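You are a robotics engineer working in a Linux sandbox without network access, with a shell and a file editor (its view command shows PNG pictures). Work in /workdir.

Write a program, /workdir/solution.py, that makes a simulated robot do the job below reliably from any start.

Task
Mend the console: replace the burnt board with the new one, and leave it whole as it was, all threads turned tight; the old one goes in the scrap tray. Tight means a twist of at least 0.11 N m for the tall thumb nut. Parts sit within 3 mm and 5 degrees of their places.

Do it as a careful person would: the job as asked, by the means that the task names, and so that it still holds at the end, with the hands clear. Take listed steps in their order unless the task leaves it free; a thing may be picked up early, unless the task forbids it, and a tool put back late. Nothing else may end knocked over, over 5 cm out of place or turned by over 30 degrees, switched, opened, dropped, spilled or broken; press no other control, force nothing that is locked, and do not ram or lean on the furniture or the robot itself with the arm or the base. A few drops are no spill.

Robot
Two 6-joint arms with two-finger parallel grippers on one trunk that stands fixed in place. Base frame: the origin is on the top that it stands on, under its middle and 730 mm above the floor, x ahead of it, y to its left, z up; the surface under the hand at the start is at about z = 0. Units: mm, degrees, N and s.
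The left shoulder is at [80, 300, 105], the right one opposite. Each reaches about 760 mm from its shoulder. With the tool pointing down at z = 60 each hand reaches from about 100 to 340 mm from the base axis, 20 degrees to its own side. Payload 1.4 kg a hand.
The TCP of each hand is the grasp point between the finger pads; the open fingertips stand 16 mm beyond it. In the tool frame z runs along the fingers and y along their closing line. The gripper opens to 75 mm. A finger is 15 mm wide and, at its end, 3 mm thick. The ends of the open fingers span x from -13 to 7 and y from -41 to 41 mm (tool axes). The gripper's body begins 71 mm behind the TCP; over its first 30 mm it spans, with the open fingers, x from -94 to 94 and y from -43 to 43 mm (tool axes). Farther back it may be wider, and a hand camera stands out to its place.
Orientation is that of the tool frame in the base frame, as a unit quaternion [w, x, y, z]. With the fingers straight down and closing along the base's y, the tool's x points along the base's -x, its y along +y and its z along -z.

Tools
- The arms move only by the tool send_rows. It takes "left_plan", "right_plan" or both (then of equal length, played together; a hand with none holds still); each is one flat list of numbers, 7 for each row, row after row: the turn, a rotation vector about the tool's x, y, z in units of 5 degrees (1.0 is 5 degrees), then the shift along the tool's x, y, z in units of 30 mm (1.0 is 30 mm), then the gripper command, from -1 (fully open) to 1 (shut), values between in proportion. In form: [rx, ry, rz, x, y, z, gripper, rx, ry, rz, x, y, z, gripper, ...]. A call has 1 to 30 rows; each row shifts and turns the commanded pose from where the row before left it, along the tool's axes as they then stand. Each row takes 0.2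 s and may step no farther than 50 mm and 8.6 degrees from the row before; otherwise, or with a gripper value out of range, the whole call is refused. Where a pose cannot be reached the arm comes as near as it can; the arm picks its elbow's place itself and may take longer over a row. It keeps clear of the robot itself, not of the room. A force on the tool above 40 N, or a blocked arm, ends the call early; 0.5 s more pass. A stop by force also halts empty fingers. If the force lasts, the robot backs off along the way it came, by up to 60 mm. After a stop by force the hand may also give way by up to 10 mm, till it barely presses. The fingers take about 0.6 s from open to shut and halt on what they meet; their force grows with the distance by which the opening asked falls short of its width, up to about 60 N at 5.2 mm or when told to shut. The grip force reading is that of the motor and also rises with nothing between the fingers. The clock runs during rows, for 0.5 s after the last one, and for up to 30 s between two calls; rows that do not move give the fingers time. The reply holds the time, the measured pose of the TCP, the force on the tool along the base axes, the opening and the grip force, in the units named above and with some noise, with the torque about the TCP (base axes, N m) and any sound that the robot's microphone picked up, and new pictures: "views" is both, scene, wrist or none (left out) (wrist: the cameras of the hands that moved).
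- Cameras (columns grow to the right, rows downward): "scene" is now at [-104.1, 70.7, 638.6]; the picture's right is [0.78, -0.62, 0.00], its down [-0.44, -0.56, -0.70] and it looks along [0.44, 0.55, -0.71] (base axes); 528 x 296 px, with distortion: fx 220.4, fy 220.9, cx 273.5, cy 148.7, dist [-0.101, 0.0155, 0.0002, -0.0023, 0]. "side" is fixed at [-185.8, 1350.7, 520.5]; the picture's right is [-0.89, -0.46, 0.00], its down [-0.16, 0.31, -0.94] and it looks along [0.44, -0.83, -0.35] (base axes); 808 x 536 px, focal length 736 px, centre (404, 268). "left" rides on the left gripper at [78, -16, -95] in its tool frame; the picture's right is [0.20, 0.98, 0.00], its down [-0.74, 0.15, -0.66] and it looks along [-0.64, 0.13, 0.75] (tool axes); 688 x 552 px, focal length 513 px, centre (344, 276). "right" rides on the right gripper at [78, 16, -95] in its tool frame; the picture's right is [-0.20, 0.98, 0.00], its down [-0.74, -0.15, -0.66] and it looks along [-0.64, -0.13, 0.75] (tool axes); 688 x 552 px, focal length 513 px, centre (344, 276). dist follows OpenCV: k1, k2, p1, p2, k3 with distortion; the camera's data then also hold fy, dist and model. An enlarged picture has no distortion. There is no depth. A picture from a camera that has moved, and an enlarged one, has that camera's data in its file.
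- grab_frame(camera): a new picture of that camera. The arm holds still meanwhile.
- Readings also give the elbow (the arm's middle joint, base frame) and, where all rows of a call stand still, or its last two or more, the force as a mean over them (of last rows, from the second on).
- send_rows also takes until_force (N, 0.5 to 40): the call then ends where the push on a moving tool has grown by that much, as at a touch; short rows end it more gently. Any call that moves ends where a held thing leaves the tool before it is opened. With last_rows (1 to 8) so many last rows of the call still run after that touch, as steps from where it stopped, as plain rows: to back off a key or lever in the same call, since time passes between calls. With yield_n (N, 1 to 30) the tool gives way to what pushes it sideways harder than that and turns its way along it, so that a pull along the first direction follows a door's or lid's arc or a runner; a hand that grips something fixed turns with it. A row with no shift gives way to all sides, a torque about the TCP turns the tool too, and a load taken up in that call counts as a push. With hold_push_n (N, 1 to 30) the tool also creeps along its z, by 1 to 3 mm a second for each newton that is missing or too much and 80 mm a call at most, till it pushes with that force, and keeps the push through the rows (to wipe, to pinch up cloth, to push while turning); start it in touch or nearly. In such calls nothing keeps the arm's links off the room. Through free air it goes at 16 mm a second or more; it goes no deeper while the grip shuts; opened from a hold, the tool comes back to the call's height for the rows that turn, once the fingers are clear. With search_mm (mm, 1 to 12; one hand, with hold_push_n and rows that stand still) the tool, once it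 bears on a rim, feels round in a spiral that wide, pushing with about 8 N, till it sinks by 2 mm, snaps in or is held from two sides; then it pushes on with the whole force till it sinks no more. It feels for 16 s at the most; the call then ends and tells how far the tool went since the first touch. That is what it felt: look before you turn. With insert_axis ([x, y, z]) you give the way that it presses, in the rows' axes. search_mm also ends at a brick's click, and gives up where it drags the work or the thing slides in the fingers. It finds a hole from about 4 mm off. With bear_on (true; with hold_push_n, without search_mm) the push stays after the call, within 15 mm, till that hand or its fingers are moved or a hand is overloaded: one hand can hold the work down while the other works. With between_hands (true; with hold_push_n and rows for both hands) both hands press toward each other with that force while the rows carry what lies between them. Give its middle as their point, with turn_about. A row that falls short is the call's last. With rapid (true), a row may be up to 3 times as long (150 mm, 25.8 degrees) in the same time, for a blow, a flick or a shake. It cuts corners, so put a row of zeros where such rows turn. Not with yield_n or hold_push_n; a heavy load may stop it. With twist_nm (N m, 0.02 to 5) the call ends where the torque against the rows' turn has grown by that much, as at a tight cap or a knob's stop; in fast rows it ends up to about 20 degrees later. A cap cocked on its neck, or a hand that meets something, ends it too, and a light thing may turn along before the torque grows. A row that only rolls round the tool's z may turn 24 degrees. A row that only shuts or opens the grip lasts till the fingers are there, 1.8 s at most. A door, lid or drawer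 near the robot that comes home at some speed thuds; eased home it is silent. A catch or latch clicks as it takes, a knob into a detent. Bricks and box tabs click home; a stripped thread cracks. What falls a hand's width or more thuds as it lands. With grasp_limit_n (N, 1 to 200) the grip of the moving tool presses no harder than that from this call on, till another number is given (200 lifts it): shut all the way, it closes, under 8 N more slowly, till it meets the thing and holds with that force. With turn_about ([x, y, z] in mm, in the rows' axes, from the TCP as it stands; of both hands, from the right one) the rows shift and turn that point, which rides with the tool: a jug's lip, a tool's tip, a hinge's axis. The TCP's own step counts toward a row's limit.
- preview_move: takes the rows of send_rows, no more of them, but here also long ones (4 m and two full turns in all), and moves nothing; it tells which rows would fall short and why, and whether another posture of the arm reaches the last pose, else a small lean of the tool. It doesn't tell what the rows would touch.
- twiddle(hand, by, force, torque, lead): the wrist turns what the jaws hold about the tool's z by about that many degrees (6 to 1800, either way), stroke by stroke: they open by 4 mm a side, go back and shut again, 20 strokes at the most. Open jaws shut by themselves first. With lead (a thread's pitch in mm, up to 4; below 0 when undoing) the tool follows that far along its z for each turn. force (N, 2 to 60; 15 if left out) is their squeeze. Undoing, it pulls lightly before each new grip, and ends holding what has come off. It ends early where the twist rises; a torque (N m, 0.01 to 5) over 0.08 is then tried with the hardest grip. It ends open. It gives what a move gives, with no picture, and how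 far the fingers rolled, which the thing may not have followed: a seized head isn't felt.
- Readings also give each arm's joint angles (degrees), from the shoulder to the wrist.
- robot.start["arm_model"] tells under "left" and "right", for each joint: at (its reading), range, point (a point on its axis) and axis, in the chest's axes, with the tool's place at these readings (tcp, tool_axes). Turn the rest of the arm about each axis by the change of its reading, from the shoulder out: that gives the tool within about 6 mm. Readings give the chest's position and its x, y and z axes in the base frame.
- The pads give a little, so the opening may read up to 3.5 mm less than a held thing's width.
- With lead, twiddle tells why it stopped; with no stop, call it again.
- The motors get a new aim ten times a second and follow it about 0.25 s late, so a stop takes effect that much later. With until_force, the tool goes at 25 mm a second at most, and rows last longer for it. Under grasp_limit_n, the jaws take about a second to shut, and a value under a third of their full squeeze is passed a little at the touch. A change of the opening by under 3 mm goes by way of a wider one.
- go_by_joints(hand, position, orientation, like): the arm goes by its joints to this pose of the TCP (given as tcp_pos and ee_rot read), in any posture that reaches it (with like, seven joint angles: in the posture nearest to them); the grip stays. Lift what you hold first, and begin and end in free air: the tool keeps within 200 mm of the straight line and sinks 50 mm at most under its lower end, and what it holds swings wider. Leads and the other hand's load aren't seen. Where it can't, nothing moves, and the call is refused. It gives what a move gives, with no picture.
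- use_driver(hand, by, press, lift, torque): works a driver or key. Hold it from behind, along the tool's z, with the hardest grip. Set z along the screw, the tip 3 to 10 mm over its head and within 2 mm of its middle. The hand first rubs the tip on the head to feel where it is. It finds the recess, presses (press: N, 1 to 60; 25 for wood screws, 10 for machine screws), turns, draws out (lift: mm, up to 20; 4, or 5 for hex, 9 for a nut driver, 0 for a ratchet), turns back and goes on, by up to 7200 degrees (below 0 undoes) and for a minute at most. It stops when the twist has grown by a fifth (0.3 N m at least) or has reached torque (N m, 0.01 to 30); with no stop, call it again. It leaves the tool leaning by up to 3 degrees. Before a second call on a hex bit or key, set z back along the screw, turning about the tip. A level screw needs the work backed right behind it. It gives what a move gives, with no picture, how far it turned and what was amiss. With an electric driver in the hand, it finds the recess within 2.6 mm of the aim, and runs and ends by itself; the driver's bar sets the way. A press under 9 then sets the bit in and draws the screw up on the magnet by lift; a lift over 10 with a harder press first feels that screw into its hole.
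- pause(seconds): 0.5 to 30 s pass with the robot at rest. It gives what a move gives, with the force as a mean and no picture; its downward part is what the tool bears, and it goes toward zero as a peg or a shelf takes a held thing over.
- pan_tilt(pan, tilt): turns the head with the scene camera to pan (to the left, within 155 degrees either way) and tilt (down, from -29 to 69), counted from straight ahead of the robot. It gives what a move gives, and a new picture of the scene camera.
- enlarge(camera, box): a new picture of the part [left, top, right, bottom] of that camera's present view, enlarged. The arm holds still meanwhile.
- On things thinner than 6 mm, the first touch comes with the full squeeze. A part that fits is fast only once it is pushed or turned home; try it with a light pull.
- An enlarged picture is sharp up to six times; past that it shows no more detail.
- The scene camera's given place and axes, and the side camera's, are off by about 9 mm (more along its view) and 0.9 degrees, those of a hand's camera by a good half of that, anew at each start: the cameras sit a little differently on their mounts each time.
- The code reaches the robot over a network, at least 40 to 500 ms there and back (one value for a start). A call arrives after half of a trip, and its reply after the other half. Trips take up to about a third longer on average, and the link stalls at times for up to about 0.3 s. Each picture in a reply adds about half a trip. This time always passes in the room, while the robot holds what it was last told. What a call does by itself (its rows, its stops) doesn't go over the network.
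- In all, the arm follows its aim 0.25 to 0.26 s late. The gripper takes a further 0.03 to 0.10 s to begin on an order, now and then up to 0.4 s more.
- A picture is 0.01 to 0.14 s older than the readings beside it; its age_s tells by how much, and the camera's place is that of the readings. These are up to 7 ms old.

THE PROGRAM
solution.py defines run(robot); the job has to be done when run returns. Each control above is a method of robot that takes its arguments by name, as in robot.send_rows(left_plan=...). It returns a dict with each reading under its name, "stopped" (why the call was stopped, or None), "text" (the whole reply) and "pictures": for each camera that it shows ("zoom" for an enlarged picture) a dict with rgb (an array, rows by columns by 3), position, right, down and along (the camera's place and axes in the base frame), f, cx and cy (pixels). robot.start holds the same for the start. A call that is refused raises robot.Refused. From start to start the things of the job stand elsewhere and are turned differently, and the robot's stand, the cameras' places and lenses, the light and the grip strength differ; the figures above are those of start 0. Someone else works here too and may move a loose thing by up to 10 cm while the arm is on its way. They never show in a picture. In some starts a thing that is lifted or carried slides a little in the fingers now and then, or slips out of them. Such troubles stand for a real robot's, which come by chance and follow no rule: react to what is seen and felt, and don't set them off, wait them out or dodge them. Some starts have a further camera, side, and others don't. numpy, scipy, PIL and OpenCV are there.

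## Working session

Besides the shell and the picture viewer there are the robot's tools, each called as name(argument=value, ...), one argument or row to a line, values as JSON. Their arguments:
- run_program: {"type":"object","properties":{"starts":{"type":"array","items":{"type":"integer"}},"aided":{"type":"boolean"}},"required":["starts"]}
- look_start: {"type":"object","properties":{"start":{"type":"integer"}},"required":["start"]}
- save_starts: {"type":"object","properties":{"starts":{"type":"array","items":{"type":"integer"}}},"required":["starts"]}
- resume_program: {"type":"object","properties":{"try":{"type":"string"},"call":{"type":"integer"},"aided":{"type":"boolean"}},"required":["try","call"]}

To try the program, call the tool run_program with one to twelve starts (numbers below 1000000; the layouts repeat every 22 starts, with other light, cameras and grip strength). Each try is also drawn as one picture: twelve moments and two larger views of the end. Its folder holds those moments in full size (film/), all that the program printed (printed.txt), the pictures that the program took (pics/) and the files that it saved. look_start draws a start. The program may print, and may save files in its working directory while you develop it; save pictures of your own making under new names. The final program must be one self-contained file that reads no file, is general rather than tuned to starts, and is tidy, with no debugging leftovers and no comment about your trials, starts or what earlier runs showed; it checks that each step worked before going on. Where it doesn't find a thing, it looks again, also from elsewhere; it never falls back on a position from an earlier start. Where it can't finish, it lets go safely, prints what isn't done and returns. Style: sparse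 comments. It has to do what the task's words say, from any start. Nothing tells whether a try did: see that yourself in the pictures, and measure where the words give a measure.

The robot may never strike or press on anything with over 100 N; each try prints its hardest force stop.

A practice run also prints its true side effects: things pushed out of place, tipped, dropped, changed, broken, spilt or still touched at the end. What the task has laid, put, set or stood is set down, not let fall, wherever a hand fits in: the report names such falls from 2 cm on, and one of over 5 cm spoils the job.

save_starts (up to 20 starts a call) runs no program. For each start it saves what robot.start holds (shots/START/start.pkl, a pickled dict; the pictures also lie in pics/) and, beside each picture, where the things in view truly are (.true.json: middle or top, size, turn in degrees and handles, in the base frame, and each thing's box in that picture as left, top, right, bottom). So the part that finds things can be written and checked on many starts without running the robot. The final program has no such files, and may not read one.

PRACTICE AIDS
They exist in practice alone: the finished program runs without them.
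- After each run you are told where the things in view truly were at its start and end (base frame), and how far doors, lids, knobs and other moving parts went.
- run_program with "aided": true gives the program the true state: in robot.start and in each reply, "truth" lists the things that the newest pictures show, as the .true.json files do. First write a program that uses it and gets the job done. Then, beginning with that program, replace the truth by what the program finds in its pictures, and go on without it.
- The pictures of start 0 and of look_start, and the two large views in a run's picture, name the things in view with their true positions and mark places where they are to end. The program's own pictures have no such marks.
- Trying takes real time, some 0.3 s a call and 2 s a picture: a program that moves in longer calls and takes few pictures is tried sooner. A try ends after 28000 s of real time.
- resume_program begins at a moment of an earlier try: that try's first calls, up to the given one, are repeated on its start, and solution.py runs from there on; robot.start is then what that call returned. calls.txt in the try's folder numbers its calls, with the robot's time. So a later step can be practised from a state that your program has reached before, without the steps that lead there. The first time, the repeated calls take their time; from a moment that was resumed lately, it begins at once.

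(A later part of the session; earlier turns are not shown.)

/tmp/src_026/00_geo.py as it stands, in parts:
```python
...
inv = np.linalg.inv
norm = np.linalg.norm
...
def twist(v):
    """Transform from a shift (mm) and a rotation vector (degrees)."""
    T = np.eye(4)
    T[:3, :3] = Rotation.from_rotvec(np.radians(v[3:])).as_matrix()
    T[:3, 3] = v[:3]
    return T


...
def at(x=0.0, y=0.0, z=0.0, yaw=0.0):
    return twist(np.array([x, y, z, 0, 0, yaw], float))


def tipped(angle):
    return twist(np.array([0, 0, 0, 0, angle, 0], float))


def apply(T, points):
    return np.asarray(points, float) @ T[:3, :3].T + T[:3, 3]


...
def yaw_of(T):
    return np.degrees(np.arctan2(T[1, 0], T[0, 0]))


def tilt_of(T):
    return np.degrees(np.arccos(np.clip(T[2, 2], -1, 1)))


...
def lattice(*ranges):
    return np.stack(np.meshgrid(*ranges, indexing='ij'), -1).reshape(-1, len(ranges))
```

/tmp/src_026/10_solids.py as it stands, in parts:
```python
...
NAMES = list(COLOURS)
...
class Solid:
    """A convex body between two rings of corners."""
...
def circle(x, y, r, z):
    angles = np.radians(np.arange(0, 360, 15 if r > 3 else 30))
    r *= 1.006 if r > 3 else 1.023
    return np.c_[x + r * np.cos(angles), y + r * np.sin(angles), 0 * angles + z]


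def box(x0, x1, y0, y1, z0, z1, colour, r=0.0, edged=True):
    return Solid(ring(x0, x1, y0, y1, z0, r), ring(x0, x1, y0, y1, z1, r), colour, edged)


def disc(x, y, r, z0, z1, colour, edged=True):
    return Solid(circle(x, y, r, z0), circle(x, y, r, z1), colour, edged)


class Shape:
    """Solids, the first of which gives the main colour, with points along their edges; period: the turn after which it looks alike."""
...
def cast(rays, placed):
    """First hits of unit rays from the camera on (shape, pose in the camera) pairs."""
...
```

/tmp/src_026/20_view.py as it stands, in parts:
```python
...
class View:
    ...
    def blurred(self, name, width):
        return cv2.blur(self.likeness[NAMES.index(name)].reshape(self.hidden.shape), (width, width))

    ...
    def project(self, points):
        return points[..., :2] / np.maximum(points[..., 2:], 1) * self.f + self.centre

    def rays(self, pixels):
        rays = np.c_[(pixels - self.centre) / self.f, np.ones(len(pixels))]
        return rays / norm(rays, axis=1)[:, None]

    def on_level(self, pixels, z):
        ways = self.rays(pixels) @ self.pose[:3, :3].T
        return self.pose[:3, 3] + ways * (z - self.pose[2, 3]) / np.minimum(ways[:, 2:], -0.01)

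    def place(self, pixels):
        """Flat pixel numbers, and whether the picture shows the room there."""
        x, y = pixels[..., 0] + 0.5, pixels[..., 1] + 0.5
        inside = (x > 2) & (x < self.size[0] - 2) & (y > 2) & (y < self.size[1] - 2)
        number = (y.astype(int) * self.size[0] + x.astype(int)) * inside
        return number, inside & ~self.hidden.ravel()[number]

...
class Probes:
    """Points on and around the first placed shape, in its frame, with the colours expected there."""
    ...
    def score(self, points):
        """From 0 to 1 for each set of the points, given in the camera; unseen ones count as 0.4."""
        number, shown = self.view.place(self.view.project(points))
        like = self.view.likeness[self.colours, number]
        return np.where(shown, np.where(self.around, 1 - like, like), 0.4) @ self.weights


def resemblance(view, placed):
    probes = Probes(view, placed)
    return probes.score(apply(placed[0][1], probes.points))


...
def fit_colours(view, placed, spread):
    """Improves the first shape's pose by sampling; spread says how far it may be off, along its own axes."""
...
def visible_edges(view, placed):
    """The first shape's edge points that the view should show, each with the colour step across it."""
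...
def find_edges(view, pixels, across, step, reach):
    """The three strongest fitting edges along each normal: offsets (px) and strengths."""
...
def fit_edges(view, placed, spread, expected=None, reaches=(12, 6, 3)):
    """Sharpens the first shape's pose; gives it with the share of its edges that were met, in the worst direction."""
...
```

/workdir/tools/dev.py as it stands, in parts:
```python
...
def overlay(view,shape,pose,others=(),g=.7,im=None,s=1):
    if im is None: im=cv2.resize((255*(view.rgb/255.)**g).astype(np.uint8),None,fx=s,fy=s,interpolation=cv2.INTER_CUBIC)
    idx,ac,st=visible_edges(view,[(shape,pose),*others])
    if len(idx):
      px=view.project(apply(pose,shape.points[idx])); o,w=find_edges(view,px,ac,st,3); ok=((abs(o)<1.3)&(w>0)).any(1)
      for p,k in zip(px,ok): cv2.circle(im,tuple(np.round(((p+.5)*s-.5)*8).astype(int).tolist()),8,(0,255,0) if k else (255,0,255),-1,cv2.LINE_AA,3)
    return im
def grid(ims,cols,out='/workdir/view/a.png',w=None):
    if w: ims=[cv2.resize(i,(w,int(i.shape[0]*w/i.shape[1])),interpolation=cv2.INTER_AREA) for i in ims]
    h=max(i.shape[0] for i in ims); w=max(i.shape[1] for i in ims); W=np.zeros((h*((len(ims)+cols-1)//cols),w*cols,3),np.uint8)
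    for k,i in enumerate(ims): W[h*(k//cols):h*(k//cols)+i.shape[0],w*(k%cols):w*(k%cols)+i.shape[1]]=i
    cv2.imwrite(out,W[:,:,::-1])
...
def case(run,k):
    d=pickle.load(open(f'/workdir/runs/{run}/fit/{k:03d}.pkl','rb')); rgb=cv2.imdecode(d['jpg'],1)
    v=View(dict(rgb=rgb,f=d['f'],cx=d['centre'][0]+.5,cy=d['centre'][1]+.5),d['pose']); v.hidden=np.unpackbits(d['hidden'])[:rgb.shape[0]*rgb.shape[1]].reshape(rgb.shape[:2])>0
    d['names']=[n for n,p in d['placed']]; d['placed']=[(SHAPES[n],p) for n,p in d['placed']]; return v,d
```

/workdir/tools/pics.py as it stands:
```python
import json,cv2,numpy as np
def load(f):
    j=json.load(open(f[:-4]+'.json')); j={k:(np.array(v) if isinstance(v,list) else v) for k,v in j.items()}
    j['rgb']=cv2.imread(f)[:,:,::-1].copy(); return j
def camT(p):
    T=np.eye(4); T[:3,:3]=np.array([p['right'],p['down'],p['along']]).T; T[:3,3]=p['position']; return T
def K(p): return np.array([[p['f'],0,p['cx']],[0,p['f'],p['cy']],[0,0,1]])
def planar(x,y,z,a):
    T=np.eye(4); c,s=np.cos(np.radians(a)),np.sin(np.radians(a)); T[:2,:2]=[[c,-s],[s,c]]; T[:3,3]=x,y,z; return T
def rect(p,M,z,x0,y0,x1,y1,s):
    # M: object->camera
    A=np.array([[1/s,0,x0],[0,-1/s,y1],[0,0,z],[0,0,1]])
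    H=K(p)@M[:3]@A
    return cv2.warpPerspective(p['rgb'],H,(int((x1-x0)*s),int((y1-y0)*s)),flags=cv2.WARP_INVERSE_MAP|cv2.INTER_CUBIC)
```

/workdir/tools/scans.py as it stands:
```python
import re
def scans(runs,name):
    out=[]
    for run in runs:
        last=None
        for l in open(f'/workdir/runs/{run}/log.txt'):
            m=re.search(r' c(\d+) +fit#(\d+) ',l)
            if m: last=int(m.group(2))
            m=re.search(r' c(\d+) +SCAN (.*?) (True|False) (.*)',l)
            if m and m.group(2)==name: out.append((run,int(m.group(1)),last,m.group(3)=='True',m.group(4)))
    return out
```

View /workdir/view/a.png

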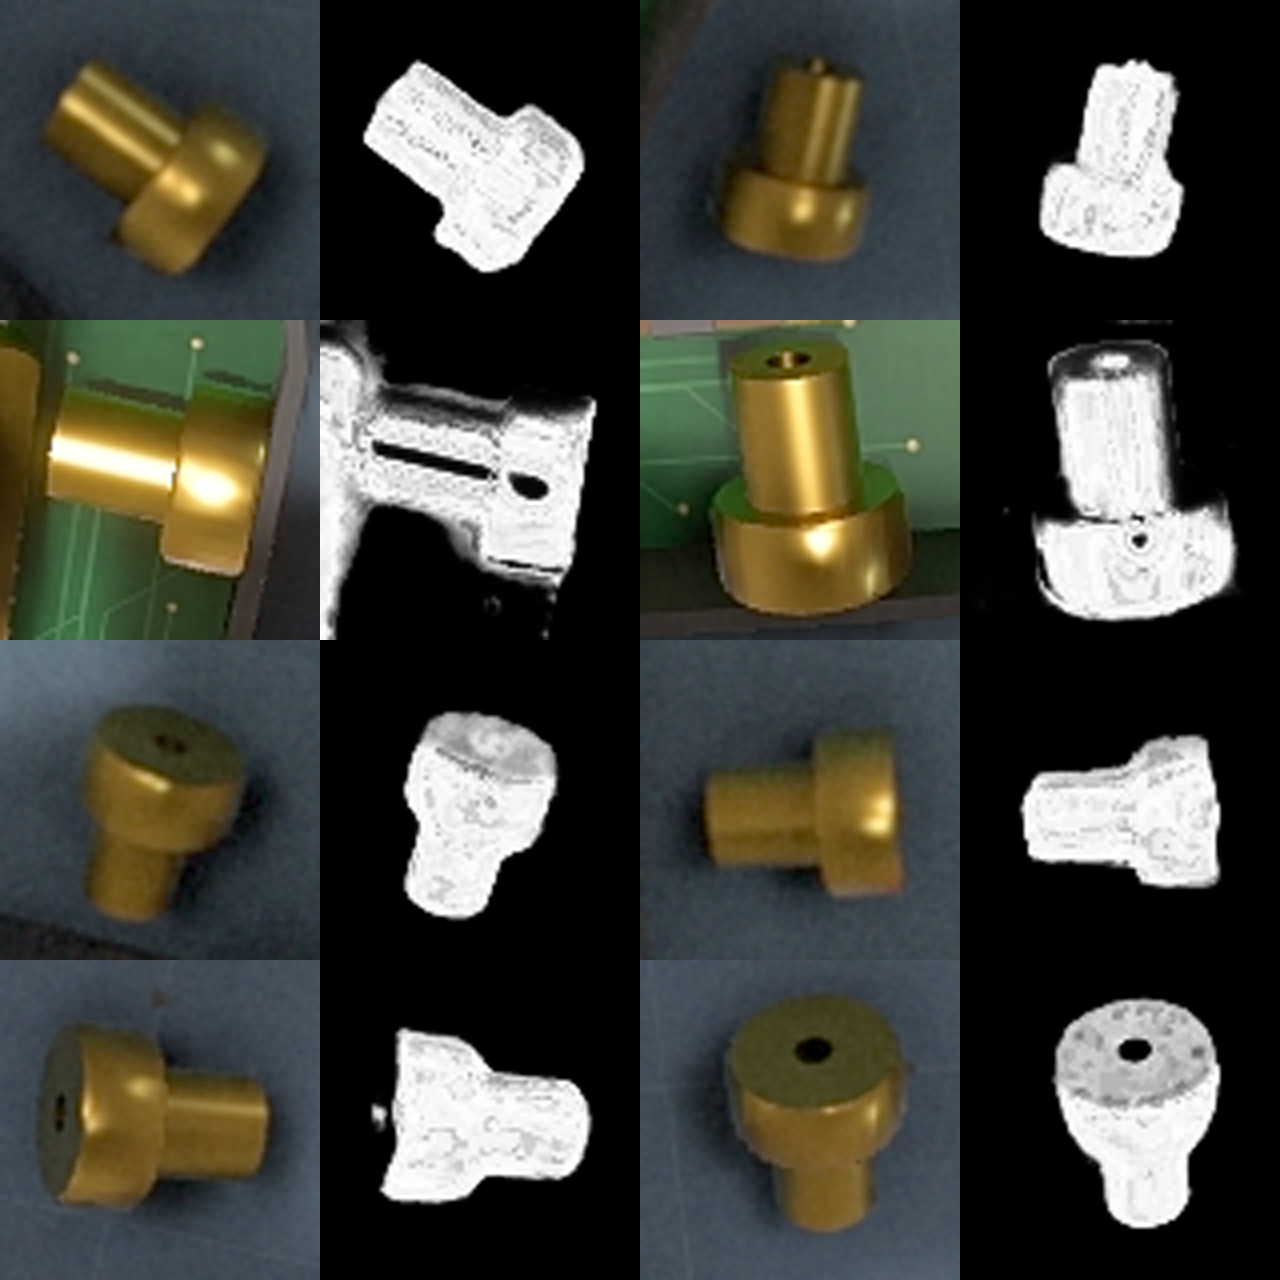

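```bash
cd /workdir; cat > /tmp/tum.py <<'E'
exec(open('/workdir/tools/dev.py').read())
from scans import scans
import time
def board_shape(burnt):
    solids = [box(-30, 30, -20, 20, 1.58, 1.6, 'amber', 2.2),
              box(-26, -6, -14, 6, 1.6, 15.5, 'brown' if burnt else 'yellow', 1.2),
              box(-26.2, -5.8, -7, -1, 1.6, 15.6, 'dark'),
              box(-29.95, 29.95, -19.95, 19.95, 0, 1.58, 'dark', 2.2, edged=False),
              box(-29.85, 29.85, -19.85, 19.85, 0, -0.02, 'amber', 2.2)]
    for side in (-1, 1):
        sound = side > 0 or not burnt
        solids += [disc(2, 11 * side, 4.2, 1.6, 12.1, 'blue' if sound else 'dark', sound),
                   disc(2, 11 * side, 3.35, 12.1, 12.12, 'grey', sound),
                   box(14.8, 21.2, 14 * side - 1.9, 14 * side + 1.9, 1.6, 1.64, 'dark', edged=sound)]
    if burnt:
        solids.append(disc(8, -7, 12, -0.03, 1.61, 'brown', edged=False))
    return Shape(solids, 1.5)
def nut_shape():
    return Shape([disc(0,0,9.16,21.98,22,'amber'),disc(0,0,9.15,13,21.98,'amber'),disc(0,0,6,0,13,'amber'),disc(0,0,2.27,22,22.02,'dark'),disc(0,0,2.27,0,-0.02,'dark')],1,period=1)
TURNS=Rotation.random(500,random_state=0).as_matrix()
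def blobs(view,shape,count=3):
    radius=np.ptp(shape.corners,axis=0).max()/2
    width=int(1.2*radius*view.f/250)
    s=sum(view.blurred(NAMES[c],width) for c in {x.colour for x in shape.solids[:2] if NAMES[x.colour]!='brown'})*~view.hidden
    peaks=np.argwhere((s>0.2)&(s==cv2.dilate(s,np.ones((2*width,)*2))))
    peaks=peaks[np.argsort(-s[tuple(peaks.T)])]
    return view.on_level(peaks[:,::-1],20)
def tumble(view,shape,place,count=6):
    middle=(shape.corners.min(0)+shape.corners.max(0))/2; step=np.ptp(shape.corners,axis=0).max()/12
    shifts=(lattice(range(-4,5),range(-4,5),[0])*step).astype(np.float32); found=[]
    for turn in TURNS[:150 if shape.period==1 else 500]:
        pose=np.eye(4); pose[:3,:3]=turn; pose[:3,3]=place-turn@middle
        pr=Probes(view,[(shape,pose)],16); sc=pr.score(apply(pose,pr.points).astype(np.float32)+shifts[:,None])
        found.append((sc.max(),at(*shifts[sc.argmax()])@pose))
    return sorted(found,key=lambda f:-f[0])[:count]
def find(view,shape):
    C=[]
    for p in blobs(view,shape)[:5]:
        if norm(p[:2]-view.pose[:2,3])<350: C+=tumble(view,shape,apply(inv(view.pose),p))
    C=sorted(C,key=lambda f:-f[0])[:10]; out=[]
    for s0,pose in C:
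        pose,s1=fit_colours(view,[(shape,pose)],np.array([5,5,5,12,12,12]))
        p2,sh=fit_edges(view,[(shape,pose)],np.array([5,5,5,8,8,8]))
        out.append((s0,s1,sh,resemblance(view,[(shape,p2)]),pose,p2))
    return out
if __name__=='__main__':
    name=sys.argv[1]; shape={'thumb nut':nut_shape(),'burnt board':board_shape(True),'new board':board_shape(False)}[name]
    runs=sorted(os.path.basename(r) for r in glob.glob('/workdir/runs/02[3-6]_start*')); S=scans(runs,name)
    S=[s for r in runs for s in [s for s in S if s[0]==r][:int(sys.argv[2])]]; R=[]
    for run,c,k,ok,txt in S:
        v,d=case(run,k); t=time.time(); out=find(v,shape); R.append((run,c,k,ok,txt,out))
        if not out: print(run[-3:],c,'nothing'); continue
        b=max(out,key=lambda o:o[2]*.5+o[3]); W=v.pose@b[5]; W1=v.pose@max(out,key=lambda o:o[1])[4]; mid=[0,0,11 if 'nut' in name else 0]
        f=lambda W:f'{apply(W,mid).round()} tilt {tilt_of(W):3.0f} dir {np.degrees(np.arctan2(W[1,2],W[0,2])):4.0f}'
        print(run[-3:],c,int(ok),np.array(b[:4]),f(W),'| col',f(W1),f'{time.time()-t:.0f}s',flush=True)
    pickle.dump(R,open(f'/tmp/tum_{name[:3]}.pkl','wb'))
E
export OMP_NUM_THREADS=1; python3 /tmp/tum.py "thumb nut" 7 > /tmp/n.txt & python3 /tmp/tum.py "burnt board" 6 > /tmp/b.txt; wait; cat /tmp/n.txt /tmp/b.txt
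```

```text
117 225 1 [0.84 0.85 0.41 0.83] [284. 355.  16.] tilt  77 dir   44 | col [286. 356.  15.] tilt  72 dir   44 1s
117 262 1 [0.86 0.91 0.55 0.89] [252. 442.  14.] tilt  78 dir   82 | col [252. 442.  15.] tilt  75 dir   82 1s
117 292 1 [0.82 0.82 0.42 0.76] [253. 419.  26.] tilt 140 dir   31 | col [331. 427.  20.] tilt  92 dir  -75 1s
117 294 1 [0.8  0.85 0.28 0.81] [255. 420.  13.] tilt 110 dir   31 | col [254. 419.  13.] tilt 106 dir   33 1s
133 291 1 [0.87 0.92 0.57 0.86] [415. 416.  16.] tilt  77 dir   74 | col [416. 417.  17.] tilt  64 dir   81 1s
133 315 1 [0.82 0.8  0.64 0.83] [417. 517.  14.] tilt  73 dir  -67 | col [412. 515.  19.] tilt  99 dir  -43 1s
133 340 1 [0.83 0.88 0.83 0.82] [445. 553.  18.] tilt   2 dir -132 | col [448. 554.  17.] tilt   4 dir  142 1s
134 202 1 [0.8  0.73 0.24 0.78] [353. 259.  25.] tilt 117 dir  119 | col [410. 280.  23.] tilt 156 dir  135 1s
135 198 1 [0.82 0.84 0.26 0.76] [294. 271.  28.] tilt  55 dir  -81 | col [294. 271.  28.] tilt  58 dir  -79 1s
136 187 1 [0.81 0.81 0.33 0.71] [335. 269.  16.] tilt 155 dir  167 | col [277. 295.  23.] tilt  73 dir   55 1s
137 187 1 [0.93 0.85 0.26 0.87] [287. 315.  25.] tilt 156 dir  132 | col [287. 312.  19.] tilt 140 dir   78 1s
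137 328 1 [0.83 0.91 0.44 0.82] [281. 395.  14.] tilt  70 dir   68 | col [279. 396.  14.] tilt  71 dir   66 1s
137 372 0 [0.89 0.9  0.34 0.82] [272. 315.  15.] tilt  78 dir   66 | col [271. 316.  16.] tilt  72 dir   65 1s
137 374 0 [0.83 0.91 0.38 0.88] [272. 317.  14.] tilt  67 dir   67 | col [271. 316.  17.] tilt  54 dir   66 1s
137 376 0 [0.82 0.86 0.47 0.79] [272. 316.  15.] tilt  75 dir   67 | col [271. 317.  20.] tilt 109 dir   54 1s
137 385 0 [0.83 0.93 0.34 0.85] [270. 316.  15.] tilt  81 dir   65 | col [270. 316.  15.] tilt  84 dir   59 1s
137 387 0 [0.85 0.89 0.43 0.87] [272. 318.  15.] tilt  72 dir   67 | col [272. 321.  11.] tilt  48 dir   62 1s
138 183 1 [0.81 0.87 0.35 0.8 ] [198. 103.  19.] tilt 157 dir  125 | col [199. 100.  18.] tilt 161 dir  110 1s
138 356 1 [0.82 0.83 0.54 0.8 ] [241. -33.  30.] tilt 175 dir  111 | col [245. -37.  22.] tilt 169 dir  139 1s
138 378 1 [0.82 0.81 0.52 0.78] [ 267. -107.   20.] tilt 102 dir  126 | col [ 268. -105.   21.] tilt 108 dir  114 1s
138 434 1 [0.79 0.83 0.78 0.74] [ 297. -105.   24.] tilt 178 dir  -70 | col [ 301. -109.   19.] tilt 112 dir  125 0s
138 457 1 [0.81 0.85 0.74 0.77] [ 300. -105.   22.] tilt 179 dir  -19 | col [ 302. -108.   20.] tilt 153 dir  127 1s
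138 478 1 [0.78 0.84 0.7  0.74] [ 268. -107.   23.] tilt 179 dir -110 | col [ 271. -111.   18.] tilt 170 dir  -58 1s
138 504 1 [0.8  0.84 0.52 0.77] [ 267. -110.   20.] tilt 102 dir  127 | col [ 268. -110.   21.] tilt 109 dir  123 1s
139 190 0 [0.81 0.72 0.4  0.62] [291. 306.  25.] tilt  53 dir -162 | col [296. 309.  13.] tilt  75 dir  -19 1s
139 192 0 [0.85 0.81 0.7  0.74] [292. 302.  23.] tilt  89 dir   94 | col [293. 306.  20.] tilt  60 dir  102 1s
139 194 0 [0.81 0.85 0.4  0.73] [295. 300.  20.] tilt  91 dir   99 | col [293. 298.  22.] tilt 107 dir   85 1s
139 211 0 [0.79 0.78 0.28 0.74] [289. 277.  25.] tilt  67 dir  -81 | col [292. 303.  20.] tilt  85 dir   98 1s
139 213 0 [0.85 0.86 0.39 0.84] [292. 306.  17.] tilt  79 dir   95 | col [292. 306.  18.] tilt  73 dir   95 1s
139 215 0 [0.85 0.77 0.35 0.76] [320. 274.  19.] tilt  44 dir -122 | col [294. 295.  18.] tilt 109 dir   92 1s
139 232 0 [0.83 0.8  0.36 0.74] [291. 303.  21.] tilt  83 dir   96 | col [292. 304.  23.] tilt  86 dir   98 1s
140 184 1 [0.87 0.88 0.61 0.84] [401. 299.  18.] tilt  19 dir -175 | col [400. 299.  20.] tilt  21 dir -173 1s
141 184 0 [0.82 0.87 0.31 0.82] [305. 324.  19.] tilt 130 dir  173 | col [305. 324.  20.] tilt 127 dir  171 1s
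141 186 0 [0.84 0.86 0.48 0.85] [310. 325.  16.] tilt  88 dir  179 | col [310. 325.  16.] tilt  87 dir -179 1s
141 188 0 [0.85 0.92 0.44 0.84] [309. 325.  16.] tilt  89 dir -178 | col [310. 326.  19.] tilt 107 dir -174 1s
141 196 0 [0.82 0.83 0.6  0.78] [308. 325.  16.] tilt  90 dir  180 | col [307. 325.  19.] tilt 127 dir  172 1s
141 198 0 [0.83 0.87 0.4  0.88] [309. 328.  16.] tilt  86 dir -179 | col [310. 326.  18.] tilt  88 dir -179 1s
141 200 0 [0.85 0.91 0.4  0.82] [311. 326.  16.] tilt  88 dir -176 | col [313. 326.  15.] tilt 112 dir -168 1s
141 208 0 [0.82 0.86 0.62 0.76] [308. 326.  17.] tilt  90 dir -179 | col [309. 325.  18.] tilt 127 dir  173 1s
142 191 1 [0.87 0.8  0.23 0.73] [294. 247.  24.] tilt 104 dir  168 | col [296. 248.  20.] tilt  65 dir  -12 1s
143 192 1 [0.84 0.85 0.28 0.8 ] [304. 286.  18.] tilt 154 dir  112 | col [302. 286.  18.] tilt 155 dir  109 1s
143 321 1 [0.82 0.85 0.28 0.78] [276. 275.  11.] tilt 110 dir   -2 | col [277. 276.  11.] tilt 106 dir   -2 1s
144 188 1 [0.8  0.78 0.46 0.73] [329. 267.  18.] tilt  13 dir  118 | col [331. 263.  23.] tilt 147 dir   75 1s
145 186 0 [0.82 0.82 0.28 0.74] [329. 311.  25.] tilt 139 dir  159 | col [331. 312.  21.] tilt 149 dir  153 1s
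145 188 1 [0.84 0.92 0.66 0.78] [336. 312.  20.] tilt  76 dir  173 | col [336. 311.  21.] tilt  80 dir  165 1s
145 327 0 [0.83 0.89 0.61 0.76] [295. 320.  15.] tilt  75 dir  -84 | col [296. 323.  15.] tilt 106 dir  -69 1s
145 329 0 [0.84 0.85 0.46 0.81] [298. 322.  18.] tilt  75 dir  -86 | col [298. 322.  17.] tilt  74 dir  -84 1s
145 331 1 [0.86 0.89 0.35 0.88] [296. 319.  11.] tilt  59 dir  -93 | col [295. 321.  15.] tilt  56 dir  -87 1s
145 360 0 [0.82 0.92 0.52 0.77] [295. 318.  17.] tilt  74 dir  -86 | col [295. 320.  17.] tilt  89 dir  -78 1s
145 362 1 [0.81 0.84 0.54 0.76] [300. 320.  17.] tilt  75 dir  -91 | col [300. 321.  15.] tilt  89 dir  -85 1s
134 245 0 [0.68 0.71 0.44 0.66] [358. 302.  24.] tilt 150 dir   92 | col [359. 302.  21.] tilt 166 dir  115 4s
134 247 0 [0.62 0.68 0.53 0.67] [354. 307.  23.] tilt 106 dir  107 | col [356. 308.  25.] tilt 102 dir  101 4s
134 249 0 [0.67 0.71 0.89 0.69] [348. 312.  25.] tilt 139 dir  -64 | col [349. 311.  21.] tilt 134 dir  -64 2s
134 286 0 [0.72 0.75 0.46 0.68] [356. 307.  21.] tilt 149 dir   76 | col [358. 305.  23.] tilt 155 dir   74 5s
134 288 0 [0.64 0.72 0.55 0.71] [350. 309.  24.] tilt  37 dir  123 | col [350. 311.  22.] tilt  38 dir  128 1s
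134 290 0 [0.73 0.71 0.9  0.69] [347. 313.  24.] tilt 142 dir  -66 | col [359. 310.  18.] tilt 117 dir -128 2s
135 238 0 [0.62 0.65 0.12 0.55] [341. 261.  19.] tilt 129 dir  128 | col [342. 260.  19.] tilt 132 dir  124 2s
135 240 1 [0.66 0.73 0.43 0.64] [325. 286.  27.] tilt 147 dir -160 | col [327. 286.  30.] tilt 147 dir -153 2s
136 225 0 [0.65 0.77 0.65 0.73] [239. 405.  23.] tilt  31 dir   96 | col [238. 406.  23.] tilt  29 dir   93 1s
136 227 0 [0.62 0.62 0.65 0.61] [242. 399.  28.] tilt 143 dir  -83 | col [243. 399.  34.] tilt 137 dir  -98 2s
136 229 1 [0.67 0.68 0.52 0.61] [233. 413.  39.] tilt 164 dir    5 | col [234. 414.  39.] tilt 163 dir    7 1s
137 229 1 [0.67 0.73 0.69 0.67] [274. 463.  29.] tilt   1 dir  -97 | col [275. 465.  27.] tilt  15 dir -110 2s
138 248 0 [0.6  0.59 0.2  0.53] [290. 258.  26.] tilt  80 dir   46 | col [303. 276.  36.] tilt 128 dir -173 1s
138 250 1 [0.66 0.69 0.4  0.69] [270. 281.  20.] tilt 138 dir -170 | col [268. 274.  32.] tilt 142 dir -168 4s
140 222 0 [0.66 0.68 0.48 0.69] [269. 316.  24.] tilt 108 dir   92 | col [270. 316.  24.] tilt 108 dir   91 1s
140 224 0 [0.61 0.69 0.17 0.64] [261. 329.  17.] tilt  77 dir  106 | col [259. 328.  18.] tilt  76 dir  101 2s
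140 226 0 [0.68 0.68 0.55 0.64] [261. 318.  20.] tilt 163 dir  -31 | col [270. 302.  18.] tilt 149 dir  135 2s
140 265 0 [0.6  0.61 0.26 0.56] [266. 332.  11.] tilt  92 dir   79 | col [258. 331.   5.] tilt  68 dir   54 1s
140 267 0 [0.64 0.63 0.17 0.61] [124. 326.  25.] tilt 125 dir  119 | col [126. 328.  25.] tilt 132 dir   55 3s
140 269 0 [0.65 0.74 0.5  0.67] [264. 306.  22.] tilt 137 dir   96 | col [263. 305.  21.] tilt 137 dir  102 2s
141 353 1 [0.65 0.66 0.85 0.63] [351. 390.  36.] tilt 175 dir  168 | col [348. 392.  15.] tilt  67 dir    4 1s
142 239 0 [0.72 0.66 0.84 0.64] [285. 388.  23.] tilt 153 dir -161 | col [275. 387.  33.] tilt 147 dir  -75 1s
142 241 0 [0.67 0.66 0.26 0.63] [280. 399.  22.] tilt 136 dir  -91 | col [290. 373.  18.] tilt  81 dir  101 1s
142 243 0 [0.65 0.66 0.16 0.66] [285. 394.  24.] tilt 106 dir  -53 | col [272. 379.  25.] tilt 110 dir   29 1s
142 281 0 [0.67 0.69 0.44 0.68] [275. 387.  30.] tilt 117 dir   18 | col [278. 391.  32.] tilt 130 dir  -46 1s
142 283 1 [0.66 0.66 0.66 0.66] [289. 388.  23.] tilt 151 dir -162 | col [274. 385.  24.] tilt 118 dir   35 1s
143 236 1 [0.65 0.67 0.97 0.68] [320. 410.  30.] tilt 169 dir   82 | col [325. 428.  18.] tilt 151 dir  136 2s
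143 242 1 [0.67 0.72 0.97 0.65] [318. 408.  29.] tilt 168 dir   83 | col [315. 405.  34.] tilt 125 dir   26 1s
144 224 0 [0.73 0.84 0.98 0.83] [325. 379.  41.] tilt 139 dir   -2 | col [329. 381.  35.] tilt 136 dir   -1 1s
144 226 0 [0.56 0.52 0.2  0.5 ] [381. 349.  18.] tilt 132 dir -142 | col [353. 363.  35.] tilt  90 dir   43 5s
144 228 0 [0.67 0.72 0.5  0.72] [327. 382.  39.] tilt 131 dir  -54 | col [316. 382.  25.] tilt  91 dir  -22 1s
144 264 0 [0.69 0.72 0.98 0.74] [324. 382.  41.] tilt 140 dir   -2 | col [327. 381.  42.] tilt 149 dir   73 1s
144 266 0 [0.61 0.54 0.43 0.56] [327. 388.  24.] tilt 112 dir  155 | col [326. 375.  24.] tilt  87 dir  104 5s
144 268 0 [0.68 0.69 0.93 0.69] [326. 384.  40.] tilt 140 dir   -5 | col [329. 384.  37.] tilt 152 dir -102 2s
145 228 1 [0.65 0.7  0.57 0.7 ] [345. 403.  23.] tilt 157 dir  -53 | col [339. 397.  31.] tilt 149 dir   47 1s
```

```bash
cd /workdir; cat > /tmp/tum2.py <<'E'
import sys; _n=__name__; __name__='x'; exec(open('/tmp/tum.py').read()); __name__=_n
SYM=[twist(np.array([0,0,0,*r],float)) for r in ([0,0,0],[0,0,180],[180,0,0],[0,180,0])]
TURNS=Rotation.random(1200,random_state=0).as_matrix()
BG=[NAMES.index(n) for n in ('mat','green','red','dark','cream','wood','navy')]
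def evid(view):
    if not hasattr(view,'ev'): view.ev=(view.likeness-view.likeness[BG].max(0))
    return view.ev
def paint(view,shape,pose,n=16):
    px=view.project(apply(pose,shape.corners)); lo,hi=px.min(0),px.max(0); cell=np.sqrt(np.prod(hi-lo))/n
    P=lattice(*(np.arange(a+cell/2,b,cell) for a,b in zip(lo,hi))); col=cast(view.rays(P),[(shape,pose)])[2]
    return P[col>=0],col[col>=0],cell**2
def area(view,P,col,w,shifts=np.zeros((1,2))):
    num,sh=view.place(P+shifts[:,None]); return (evid(view)[col,num]*sh).sum(1)*w
def edge_score(view,shape,pose):
    idx,ac,st=visible_edges(view,[(shape,pose)])
    if len(idx)<5: return 0,0
    o,w=find_edges(view,view.project(apply(pose,shape.points[idx])),ac,st,3); ok=((abs(o)<1.3)&(w>0)).any(1); return ok.sum(),len(ok)
def tumble(view,shape,place):
    middle=(shape.corners.min(0)+shape.corners.max(0))/2; step=np.ptp(shape.corners,axis=0).max()/14
    shifts=lattice(range(-5,6),range(-5,6),[0])*step; found=[]
    for turn in TURNS[:150 if shape.period==1 else None]:
        pose=np.eye(4); pose[:3,:3]=turn; pose[:3,3]=place-turn@middle
        sc=area(view,*paint(view,shape,pose),shifts[:,:2]*view.f/place[2])
        found.append((sc.max()*(place[2]/view.f)**2,at(*shifts[sc.argmax()])@pose))
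    return found
def find(view,shape):
    C=[]
    for p in blobs(view,shape)[:4]:
        if norm(p[:2]-view.pose[:2,3])<350: C+=sorted(tumble(view,shape,apply(inv(view.pose),p)),key=lambda f:-f[0])[:16]
    out=[]
    for s0,pose in sorted(C,key=lambda f:-f[0])[:32]:
        pose,s1=fit_colours(view,[(shape,pose)],np.array([4,4,4,10,10,10]))
        p2,sh=fit_edges(view,[(shape,pose)],np.array([6,6,6,12,12,12]),reaches=(16,10,6,3))
        for k,S in enumerate(SYM if sh>.4 and shape.period>1 else SYM[:1]):
            p3,sh3=fit_edges(view,[(shape,p2@at(z=.8)@S@at(z=-.8))],np.array([3,3,3,4,4,4]),reaches=(6,3))
            out.append(dict(s0=s0,k=k,sh=sh3,res=resemblance(view,[(shape,p3)]),ar=area(view,*paint(view,shape,p3,40))[0]*(p3[2,3]/view.f)**2,ed=edge_score(view,shape,p3),pose=p3,W=view.pose@p3))
    return out
if __name__=='__main__':
    name='burnt board'; shape=board_shape(True)
    runs=sorted(os.path.basename(r) for r in glob.glob('/workdir/runs/02[3-6]_start*')); S=scans(runs,name)
    S=[s for r in runs for s in [s for s in S if s[0]==r][:6]][int(sys.argv[1])::2]; R=[]
    for run,c,k,ok,txt in S:
        v,d=case(run,k); t=time.time(); out=find(v,shape); R.append((run,c,k,ok,txt,out))
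        if not out: print(run[-3:],c,'nothing'); continue
        b=max(out,key=lambda o:2*o['ed'][0]-o['ed'][1]); W=b['W']
        print(run[-3:],c,f"sh {b['sh']:.2f} res {b['res']:.2f} ar {b['ar']:.0f}/{max(o['ar'] for o in out):.0f} ed {b['ed'][0]}/{b['ed'][1]} k{b['k']}",W[:3,3].round(),f'tilt {tilt_of(W):3.0f} dir {np.degrees(np.arctan2(W[1,2],W[0,2])):4.0f} yaw {yaw_of(W):.0f} {time.time()-t:.0f}s',flush=True)
    pickle.dump(R,open(f'/tmp/tum2_{sys.argv[1]}.pkl','wb'))
E
export OMP_NUM_THREADS=1; python3 /tmp/tum2.py 0 > /tmp/n.txt & python3 /tmp/tum2.py 1 > /tmp/b.txt; wait; cat /tmp/n.txt /tmp/b.txt | sort
```

```text
134 245 sh 0.78 res 0.74 ar 1107/1145 ed 318/388 k3 [348. 310.  25.] tilt  38 dir  122 yaw -60 9s
134 247 sh 0.63 res 0.68 ar 716/727 ed 275/362 k3 [351. 308.  25.] tilt  37 dir  122 yaw -59 8s
134 249 sh 0.76 res 0.74 ar 918/919 ed 299/352 k3 [349. 310.  22.] tilt  37 dir  121 yaw -60 6s
134 286 sh 0.78 res 0.71 ar 1049/1050 ed 312/384 k3 [348. 311.  26.] tilt  38 dir  122 yaw -59 8s
134 288 sh 0.58 res 0.71 ar 612/612 ed 249/347 k0 [350. 309.  25.] tilt  37 dir  123 yaw -59 3s
134 290 sh 0.79 res 0.72 ar 1058/1061 ed 292/355 k0 [347. 311.  22.] tilt  37 dir  121 yaw -59 5s
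135 238 sh 0.46 res 0.48 ar 106/106 ed 67/141 k0 [340. 274.  19.] tilt  81 dir   24 yaw 136 5s
135 240 sh 0.62 res 0.70 ar 652/652 ed 266/383 k0 [318. 280.  30.] tilt  33 dir -145 yaw -58 5s
136 225 sh 0.65 res 0.73 ar 1006/1019 ed 275/369 k0 [239. 405.  23.] tilt  31 dir   96 yaw -174 3s
136 227 sh 0.46 res 0.58 ar 514/532 ed 69/134 k1 [242. 402.  23.] tilt 139 dir  -87 yaw -172 4s
136 229 sh 0.78 res 0.74 ar 967/967 ed 303/377 k0 [239. 407.  20.] tilt  30 dir   97 yaw -173 3s
137 229 sh 0.71 res 0.67 ar 996/999 ed 286/383 k0 [274. 463.  30.] tilt   1 dir  -92 yaw -100 3s
138 248 sh 0.03 res 0.58 ar -95/-64 ed 13/23 k0 [299. 231.  33.] tilt  61 dir    3 yaw 122 2s
138 250 sh 0.69 res 0.66 ar 687/687 ed 314/389 k0 [257. 270.  33.] tilt  15 dir  174 yaw -67 7s
140 222 sh 0.62 res 0.68 ar 542/542 ed 270/376 k0 [256. 325.  36.] tilt  53 dir  102 yaw -81 3s
140 224 sh 0.37 res 0.58 ar 47/491 ed 74/148 k0 [257. 329.  22.] tilt  78 dir  103 yaw -34 5s
140 226 sh 0.78 res 0.70 ar 925/925 ed 300/375 k0 [257. 326.  31.] tilt  53 dir  100 yaw -79 5s
140 265 sh 0.53 res 0.63 ar 203/265 ed 208/354 k0 [258. 327.  29.] tilt  52 dir  105 yaw -79 3s
140 267 sh 0.28 res 0.49 ar 40/628 ed 23/41 k0 [201.  87.  12.] tilt 132 dir  126 yaw 38 4s
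140 269 sh 0.64 res 0.71 ar 832/832 ed 286/374 k0 [256. 327.  32.] tilt  53 dir  101 yaw -79 6s
141 353 sh 0.71 res 0.66 ar 591/591 ed 199/271 k2 [352. 391.  34.] tilt   7 dir  -15 yaw -87 3s
142 239 sh 0.76 res 0.68 ar 736/736 ed 300/359 k3 [286. 388.  20.] tilt  29 dir   18 yaw 20 3s
142 241 sh 0.76 res 0.77 ar 933/933 ed 325/394 k0 [287. 388.  20.] tilt  29 dir   19 yaw 21 3s
142 243 sh 0.72 res 0.67 ar 635/642 ed 289/361 k3 [286. 391.  22.] tilt  29 dir   18 yaw 19 3s
142 281 sh 0.34 res 0.65 ar 638/638 ed 230/366 k3 [284. 391.  22.] tilt  34 dir   19 yaw 21 3s
142 283 sh 0.78 res 0.71 ar 752/753 ed 298/377 k0 [289. 389.  20.] tilt  29 dir   19 yaw 21 3s
143 236 sh 0.73 res 0.71 ar 1166/1167 ed 311/370 k3 [320. 411.  28.] tilt  12 dir  -93 yaw -74 7s
143 242 sh 0.79 res 0.71 ar 1055/1055 ed 336/387 k3 [319. 408.  27.] tilt  11 dir  -95 yaw -74 3s
144 224 sh 0.98 res 0.83 ar 1695/1704 ed 130/130 k0 [325. 379.  41.] tilt 139 dir   -2 yaw -5 3s
144 226 sh 0.00 res 0.46 ar 0/11 ed 0/0 k0 [401. 333.   6.] tilt 100 dir  100 yaw 129 8s
144 228 sh 0.86 res 0.70 ar 832/832 ed 125/130 k0 [326. 382.  41.] tilt 139 dir   -5 yaw -4 3s
144 264 sh 0.98 res 0.74 ar 1323/1327 ed 130/130 k0 [324. 382.  41.] tilt 139 dir   -3 yaw -5 5s
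144 266 sh 0.37 res 0.65 ar 212/279 ed 78/116 k0 [314. 384.  23.] tilt 126 dir    1 yaw -22 9s
144 268 sh 0.93 res 0.74 ar 1219/1355 ed 126/130 k0 [326. 384.  40.] tilt 139 dir   -4 yaw -5 7s
145 228 sh 0.83 res 0.75 ar 1147/1153 ed 339/393 k0 [346. 403.  20.] tilt  23 dir  127 yaw -115 3s
```

```bash
cd /workdir; cat > /tmp/tum3.py <<'E'
import sys; _m=__name__; __name__='x'; exec(open('/tmp/tum2.py').read().replace('_n=__name__;','_n="x";')); __name__=_m
def nut_shape():
    return Shape([Solid(circle(0,0,9.5,21),circle(0,0,9.15,22),'amber',False),disc(0,0,9.16,21.98,22.01,'amber'),disc(0,0,9.5,13,21,'amber'),disc(0,0,5.6,0,13,'amber'),disc(0,0,2.27,22,22.03,'dark'),disc(0,0,2.27,0,-0.02,'dark')],1,period=1)
def find(view,shape):
    C=[]; out=[]
    for p in blobs(view,shape)[:6]:
        if norm(p[:2]-view.pose[:2,3])>350: continue
        place=apply(inv(view.pose),p); C=[]
        shifts=lattice(range(-5,6),range(-5,6),[0])*1.6
        for tilt,yaw in [(0,0),(180,0),*lattice([40,77,110,140],range(0,360,20))]:
            pose=inv(view.pose)@at(*p,yaw)@tipped(tilt)@at(z=-11)
            pr=Probes(view,[(shape,pose)],30); sc=pr.score(apply(pose,pr.points).astype(np.float32)+shifts[:,None])
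            C.append((sc.max()+(tilt%180==0),tilt,at(*shifts[sc.argmax()])@pose))
        for s0,tilt,pose in sorted(C,key=lambda f:-f[0])[:10]:
            t=8 if tilt%180 else .5
            pose,s1=fit_colours(view,[(shape,pose)],np.array([4,4,4,t,t,t]))
            p3,sh3=fit_edges(view,[(shape,pose)],np.array([4,4,4,t,t,t]))
            out.append(dict(s0=s0,k=tilt,sh=sh3,res=resemblance(view,[(shape,p3)]),ar=area(view,*paint(view,shape,p3,40))[0]*(p3[2,3]/view.f)**2,ed=edge_score(view,shape,p3),pose=p3,W=view.pose@p3))
    return out
if __name__=='__main__':
    name='thumb nut'; shape=nut_shape()
    runs=sorted(os.path.basename(r) for r in glob.glob('/workdir/runs/02[3-6]_start*')); S=scans(runs,name)
    S=[s for r in runs for s in [s for s in S if s[0]==r][:8]][int(sys.argv[1])::2]; R=[]
    for run,c,k,ok,txt in S:
        v,d=case(run,k); t=time.time(); out=find(v,shape); R.append((run,c,k,ok,txt,out))
        if not out: print(run[-3:],c,'nothing'); continue
        b=max(out,key=lambda o:o['ed'][0]/(o['ed'][1]+10)+o['res']); W=b['W']
        print(run[-3:],c,txt.split()[0] if ok else '-',f"sh {b['sh']:.2f} res {b['res']:.2f} ar {b['ar']:.0f}/{max(o['ar'] for o in out):.0f} ed {b['ed'][0]}/{b['ed'][1]} k{b['k']}",apply(W,[0,0,11]).round(),f'tilt {tilt_of(W):3.0f} dir {np.degrees(np.arctan2(W[1,2],W[0,2])):4.0f} {time.time()-t:.0f}s',flush=True)
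    pickle.dump(R,open(f'/tmp/tum3_{sys.argv[1]}.pkl','wb'))
E
export OMP_NUM_THREADS=1; python3 /tmp/tum3.py 0 > /tmp/n.txt & python3 /tmp/tum3.py 1 > /tmp/b.txt; wait; cat /tmp/n.txt /tmp/b.txt | sort
```

```text
117 225 77.0 sh 0.43 res 0.82 ar 252/324 ed 98/133 k77 [286. 357.  13.] tilt  71 dir   43 3s
117 262 77.0 sh 0.24 res 0.90 ar 283/360 ed 81/90 k40 [254. 445.   9.] tilt  62 dir   84 1s
117 292 0.0 sh 0.62 res 0.77 ar 234/338 ed 47/66 k40 [258. 422.  20.] tilt  36 dir -142 1s
117 294 0.0 sh 0.58 res 0.74 ar 200/341 ed 70/102 k0 [253. 417.  20.] tilt   0 dir -142 1s
133 291 77.0 sh 0.51 res 0.87 ar 229/315 ed 99/151 k77 [414. 415.  17.] tilt  78 dir   74 3s
133 315 77.0 sh 0.74 res 0.82 ar 202/280 ed 122/143 k77 [415. 515.  18.] tilt  75 dir  -62 2s
133 340 0.0 sh 0.71 res 0.84 ar 296/305 ed 96/121 k0 [448. 555.  15.] tilt   0 dir -119 2s
134 202 180.0 sh 0.28 res 0.66 ar 216/365 ed 105/205 k180 [406. 281.  20.] tilt 180 dir -172 2s
135 198 180.0 sh 0.03 res 0.70 ar 169/322 ed 56/107 k110 [321. 279.  21.] tilt 100 dir  100 3s
136 187 180.0 sh 0.39 res 0.78 ar 267/267 ed 42/103 k0 [328. 271.  14.] tilt   0 dir -133 2s
137 187 0.0 sh 0.52 res 0.70 ar 203/275 ed 71/106 k0 [281. 316.  17.] tilt   0 dir   79 2s
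137 328 77.0 sh 0.28 res 0.81 ar 247/368 ed 67/96 k40 [281. 398.  14.] tilt  50 dir   77 2s
137 372 - sh 0.04 res 0.88 ar 248/313 ed 47/112 k77 [271. 315.  17.] tilt  73 dir   66 2s
137 374 - sh 0.36 res 0.83 ar 249/318 ed 85/167 k77 [272. 316.  15.] tilt  73 dir   65 3s
137 376 - sh 0.45 res 0.81 ar 308/366 ed 90/146 k77 [272. 316.  15.] tilt  74 dir   65 2s
137 385 - sh 0.02 res 0.85 ar 220/329 ed 42/103 k77 [271. 316.  18.] tilt  74 dir   66 2s
137 387 - sh 0.37 res 0.84 ar 230/330 ed 82/171 k77 [271. 315.  18.] tilt  77 dir   66 3s
137 389 - sh 0.39 res 0.75 ar 262/320 ed 75/139 k77 [272. 318.  15.] tilt  73 dir   65 2s
138 183 180.0 sh 0.64 res 0.75 ar 219/325 ed 146/204 k180 [197. 104.  19.] tilt 180 dir -122 2s
138 356 180.0 sh 0.39 res 0.80 ar 278/341 ed 89/192 k180 [242. -35.  28.] tilt 180 dir  130 1s
138 378 180.0 sh 0.68 res 0.75 ar 167/295 ed 151/205 k180 [ 266. -104.   24.] tilt 180 dir  102 1s
138 434 180.0 sh 0.73 res 0.72 ar 197/197 ed 147/196 k180 [ 298. -107.   21.] tilt 180 dir -164 1s
138 457 180.0 sh 0.68 res 0.77 ar 192/224 ed 147/195 k180 [ 299. -104.   23.] tilt 180 dir  168 1s
138 478 180.0 sh 0.70 res 0.75 ar 195/307 ed 157/202 k180 [ 269. -107.   22.] tilt 180 dir -135 1s
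138 504 180.0 sh 0.61 res 0.72 ar 189/309 ed 139/202 k180 [ 266. -107.   24.] tilt 180 dir   66 1s
138 545 77.0 sh 0.36 res 0.85 ar 226/230 ed 70/90 k77 [412. 428.  17.] tilt  73 dir  103 1s
139 190 - sh 0.31 res 0.70 ar 165/310 ed 73/113 k77 [292. 303.  22.] tilt  79 dir   99 2s
139 192 - sh 0.47 res 0.80 ar 278/296 ed 105/142 k77 [292. 304.  21.] tilt  78 dir   95 3s
139 194 - sh 0.14 res 0.71 ar 215/280 ed 56/111 k77 [319. 277.  22.] tilt  69 dir  -99 3s
139 211 - sh 0.21 res 0.80 ar 205/309 ed 82/109 k77 [292. 303.  20.] tilt  85 dir   96 3s
139 213 - sh 0.40 res 0.82 ar 296/328 ed 95/175 k77 [293. 307.  14.] tilt  83 dir   92 3s
139 215 - sh 0.42 res 0.79 ar 180/299 ed 68/159 k110 [294. 299.  20.] tilt  93 dir   92 2s
139 232 - sh 0.22 res 0.79 ar 213/282 ed 71/102 k77 [293. 303.  18.] tilt  83 dir   95 3s
139 234 - sh 0.51 res 0.78 ar 298/329 ed 109/191 k77 [294. 305.  17.] tilt  87 dir   94 3s
140 184 0.0 sh 0.70 res 0.78 ar 231/231 ed 73/95 k0 [398. 299.  18.] tilt   0 dir  -89 3s
141 184 - sh 0.43 res 0.82 ar 227/262 ed 76/134 k110 [305. 323.  22.] tilt  91 dir  178 3s
141 186 - sh 0.27 res 0.85 ar 250/250 ed 64/92 k77 [310. 327.  15.] tilt  91 dir  180 2s
141 188 - sh 0.08 res 0.89 ar 236/267 ed 45/109 k110 [311. 324.  16.] tilt 112 dir -171 2s
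141 196 - sh 0.65 res 0.76 ar 199/284 ed 103/142 k110 [307. 325.  18.] tilt  91 dir  179 3s
141 198 - sh 0.31 res 0.82 ar 247/269 ed 86/106 k77 [309. 328.  16.] tilt  86 dir -177 2s
141 200 - sh 0.13 res 0.91 ar 232/283 ed 50/107 k110 [311. 327.  19.] tilt  99 dir -172 3s
141 208 - sh 0.72 res 0.78 ar 198/273 ed 113/147 k110 [308. 326.  17.] tilt  91 dir  179 3s
141 210 - sh 0.28 res 0.85 ar 252/259 ed 85/90 k77 [309. 328.  14.] tilt  87 dir -177 3s
142 191 180.0 sh 0.50 res 0.66 ar 161/329 ed 97/163 k110 [431. 435.  19.] tilt 115 dir    4 4s
143 192 0.0 sh 0.54 res 0.72 ar 253/394 ed 71/111 k0 [295. 287.  16.] tilt   0 dir  170 3s
143 321 0.0 sh 0.43 res 0.75 ar 215/304 ed 56/104 k0 [275. 276.  14.] tilt   0 dir   54 2s
144 188 180.0 sh 0.49 res 0.80 ar 291/291 ed 50/89 k40 [333. 264.  17.] tilt  36 dir  136 1s
145 186 - sh 0.63 res 0.73 ar 226/351 ed 85/121 k77 [331. 312.  19.] tilt  75 dir  172 2s
145 188 77.0 sh 0.59 res 0.77 ar 197/305 ed 96/143 k77 [336. 313.  18.] tilt  75 dir  172 2s
145 327 - sh 0.64 res 0.81 ar 212/312 ed 103/145 k77 [296. 320.  14.] tilt  74 dir  -87 2s
145 329 - sh 0.56 res 0.78 ar 251/352 ed 86/125 k110 [299. 321.  19.] tilt  76 dir  -90 3s
145 331 77.0 sh 0.21 res 0.88 ar 284/317 ed 87/107 k40 [297. 318.  10.] tilt  61 dir  -94 2s
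145 360 - sh 0.58 res 0.83 ar 206/304 ed 101/149 k77 [296. 319.  17.] tilt  76 dir  -85 2s
145 362 77.0 sh 0.50 res 0.73 ar 264/344 ed 74/125 k77 [300. 320.  16.] tilt  74 dir  -88 3s
145 386 - sh 0.46 res 0.80 ar 194/302 ed 96/146 k77 [294. 319.  19.] tilt  74 dir  -88 3s
```

```bash
cd /workdir; cat > /tmp/t4.py <<'E'
import sys; __name__='x'; exec(open('/tmp/tum3.py').read().replace('_m=__name__;','_m="x";'))
R={(r[0][-3:],r[1]):r for k in (0,1) for r in pickle.load(open(f'/tmp/tum3_{k}.pkl','rb'))}; shape=nut_shape(); ims=[]
for key in [('137',372),('141',188),('137',374),('117',292),('134',202),('135',198),('136',187),('142',191),('144',188),('143',192),('137',187),('143',321)]:
    run,c,k,ok,txt,out=R[key]; v,d=case(run,k); b=max(out,key=lambda o:o['ed'][0]/(o['ed'][1]+10)+o['res'])
    im=overlay(v,shape,b['pose'],s=4); P=d['found'] if d['found'] is not None and ok else b['pose']
    x,y=(v.project(apply(P,[0,0,11]))*4).astype(int); im=np.pad(im,((200,200),(200,200),(0,0)))[y:y+400,x:x+400].copy(); cv2.putText(im,f'{key} {txt.split()[0]}',(5,390),0,.7,(255,255,0),2); ims.append(im)
grid(ims,4)
E
export OMP_NUM_THREADS=1; python3 /tmp/t4.py
```

```text
(no output)
```

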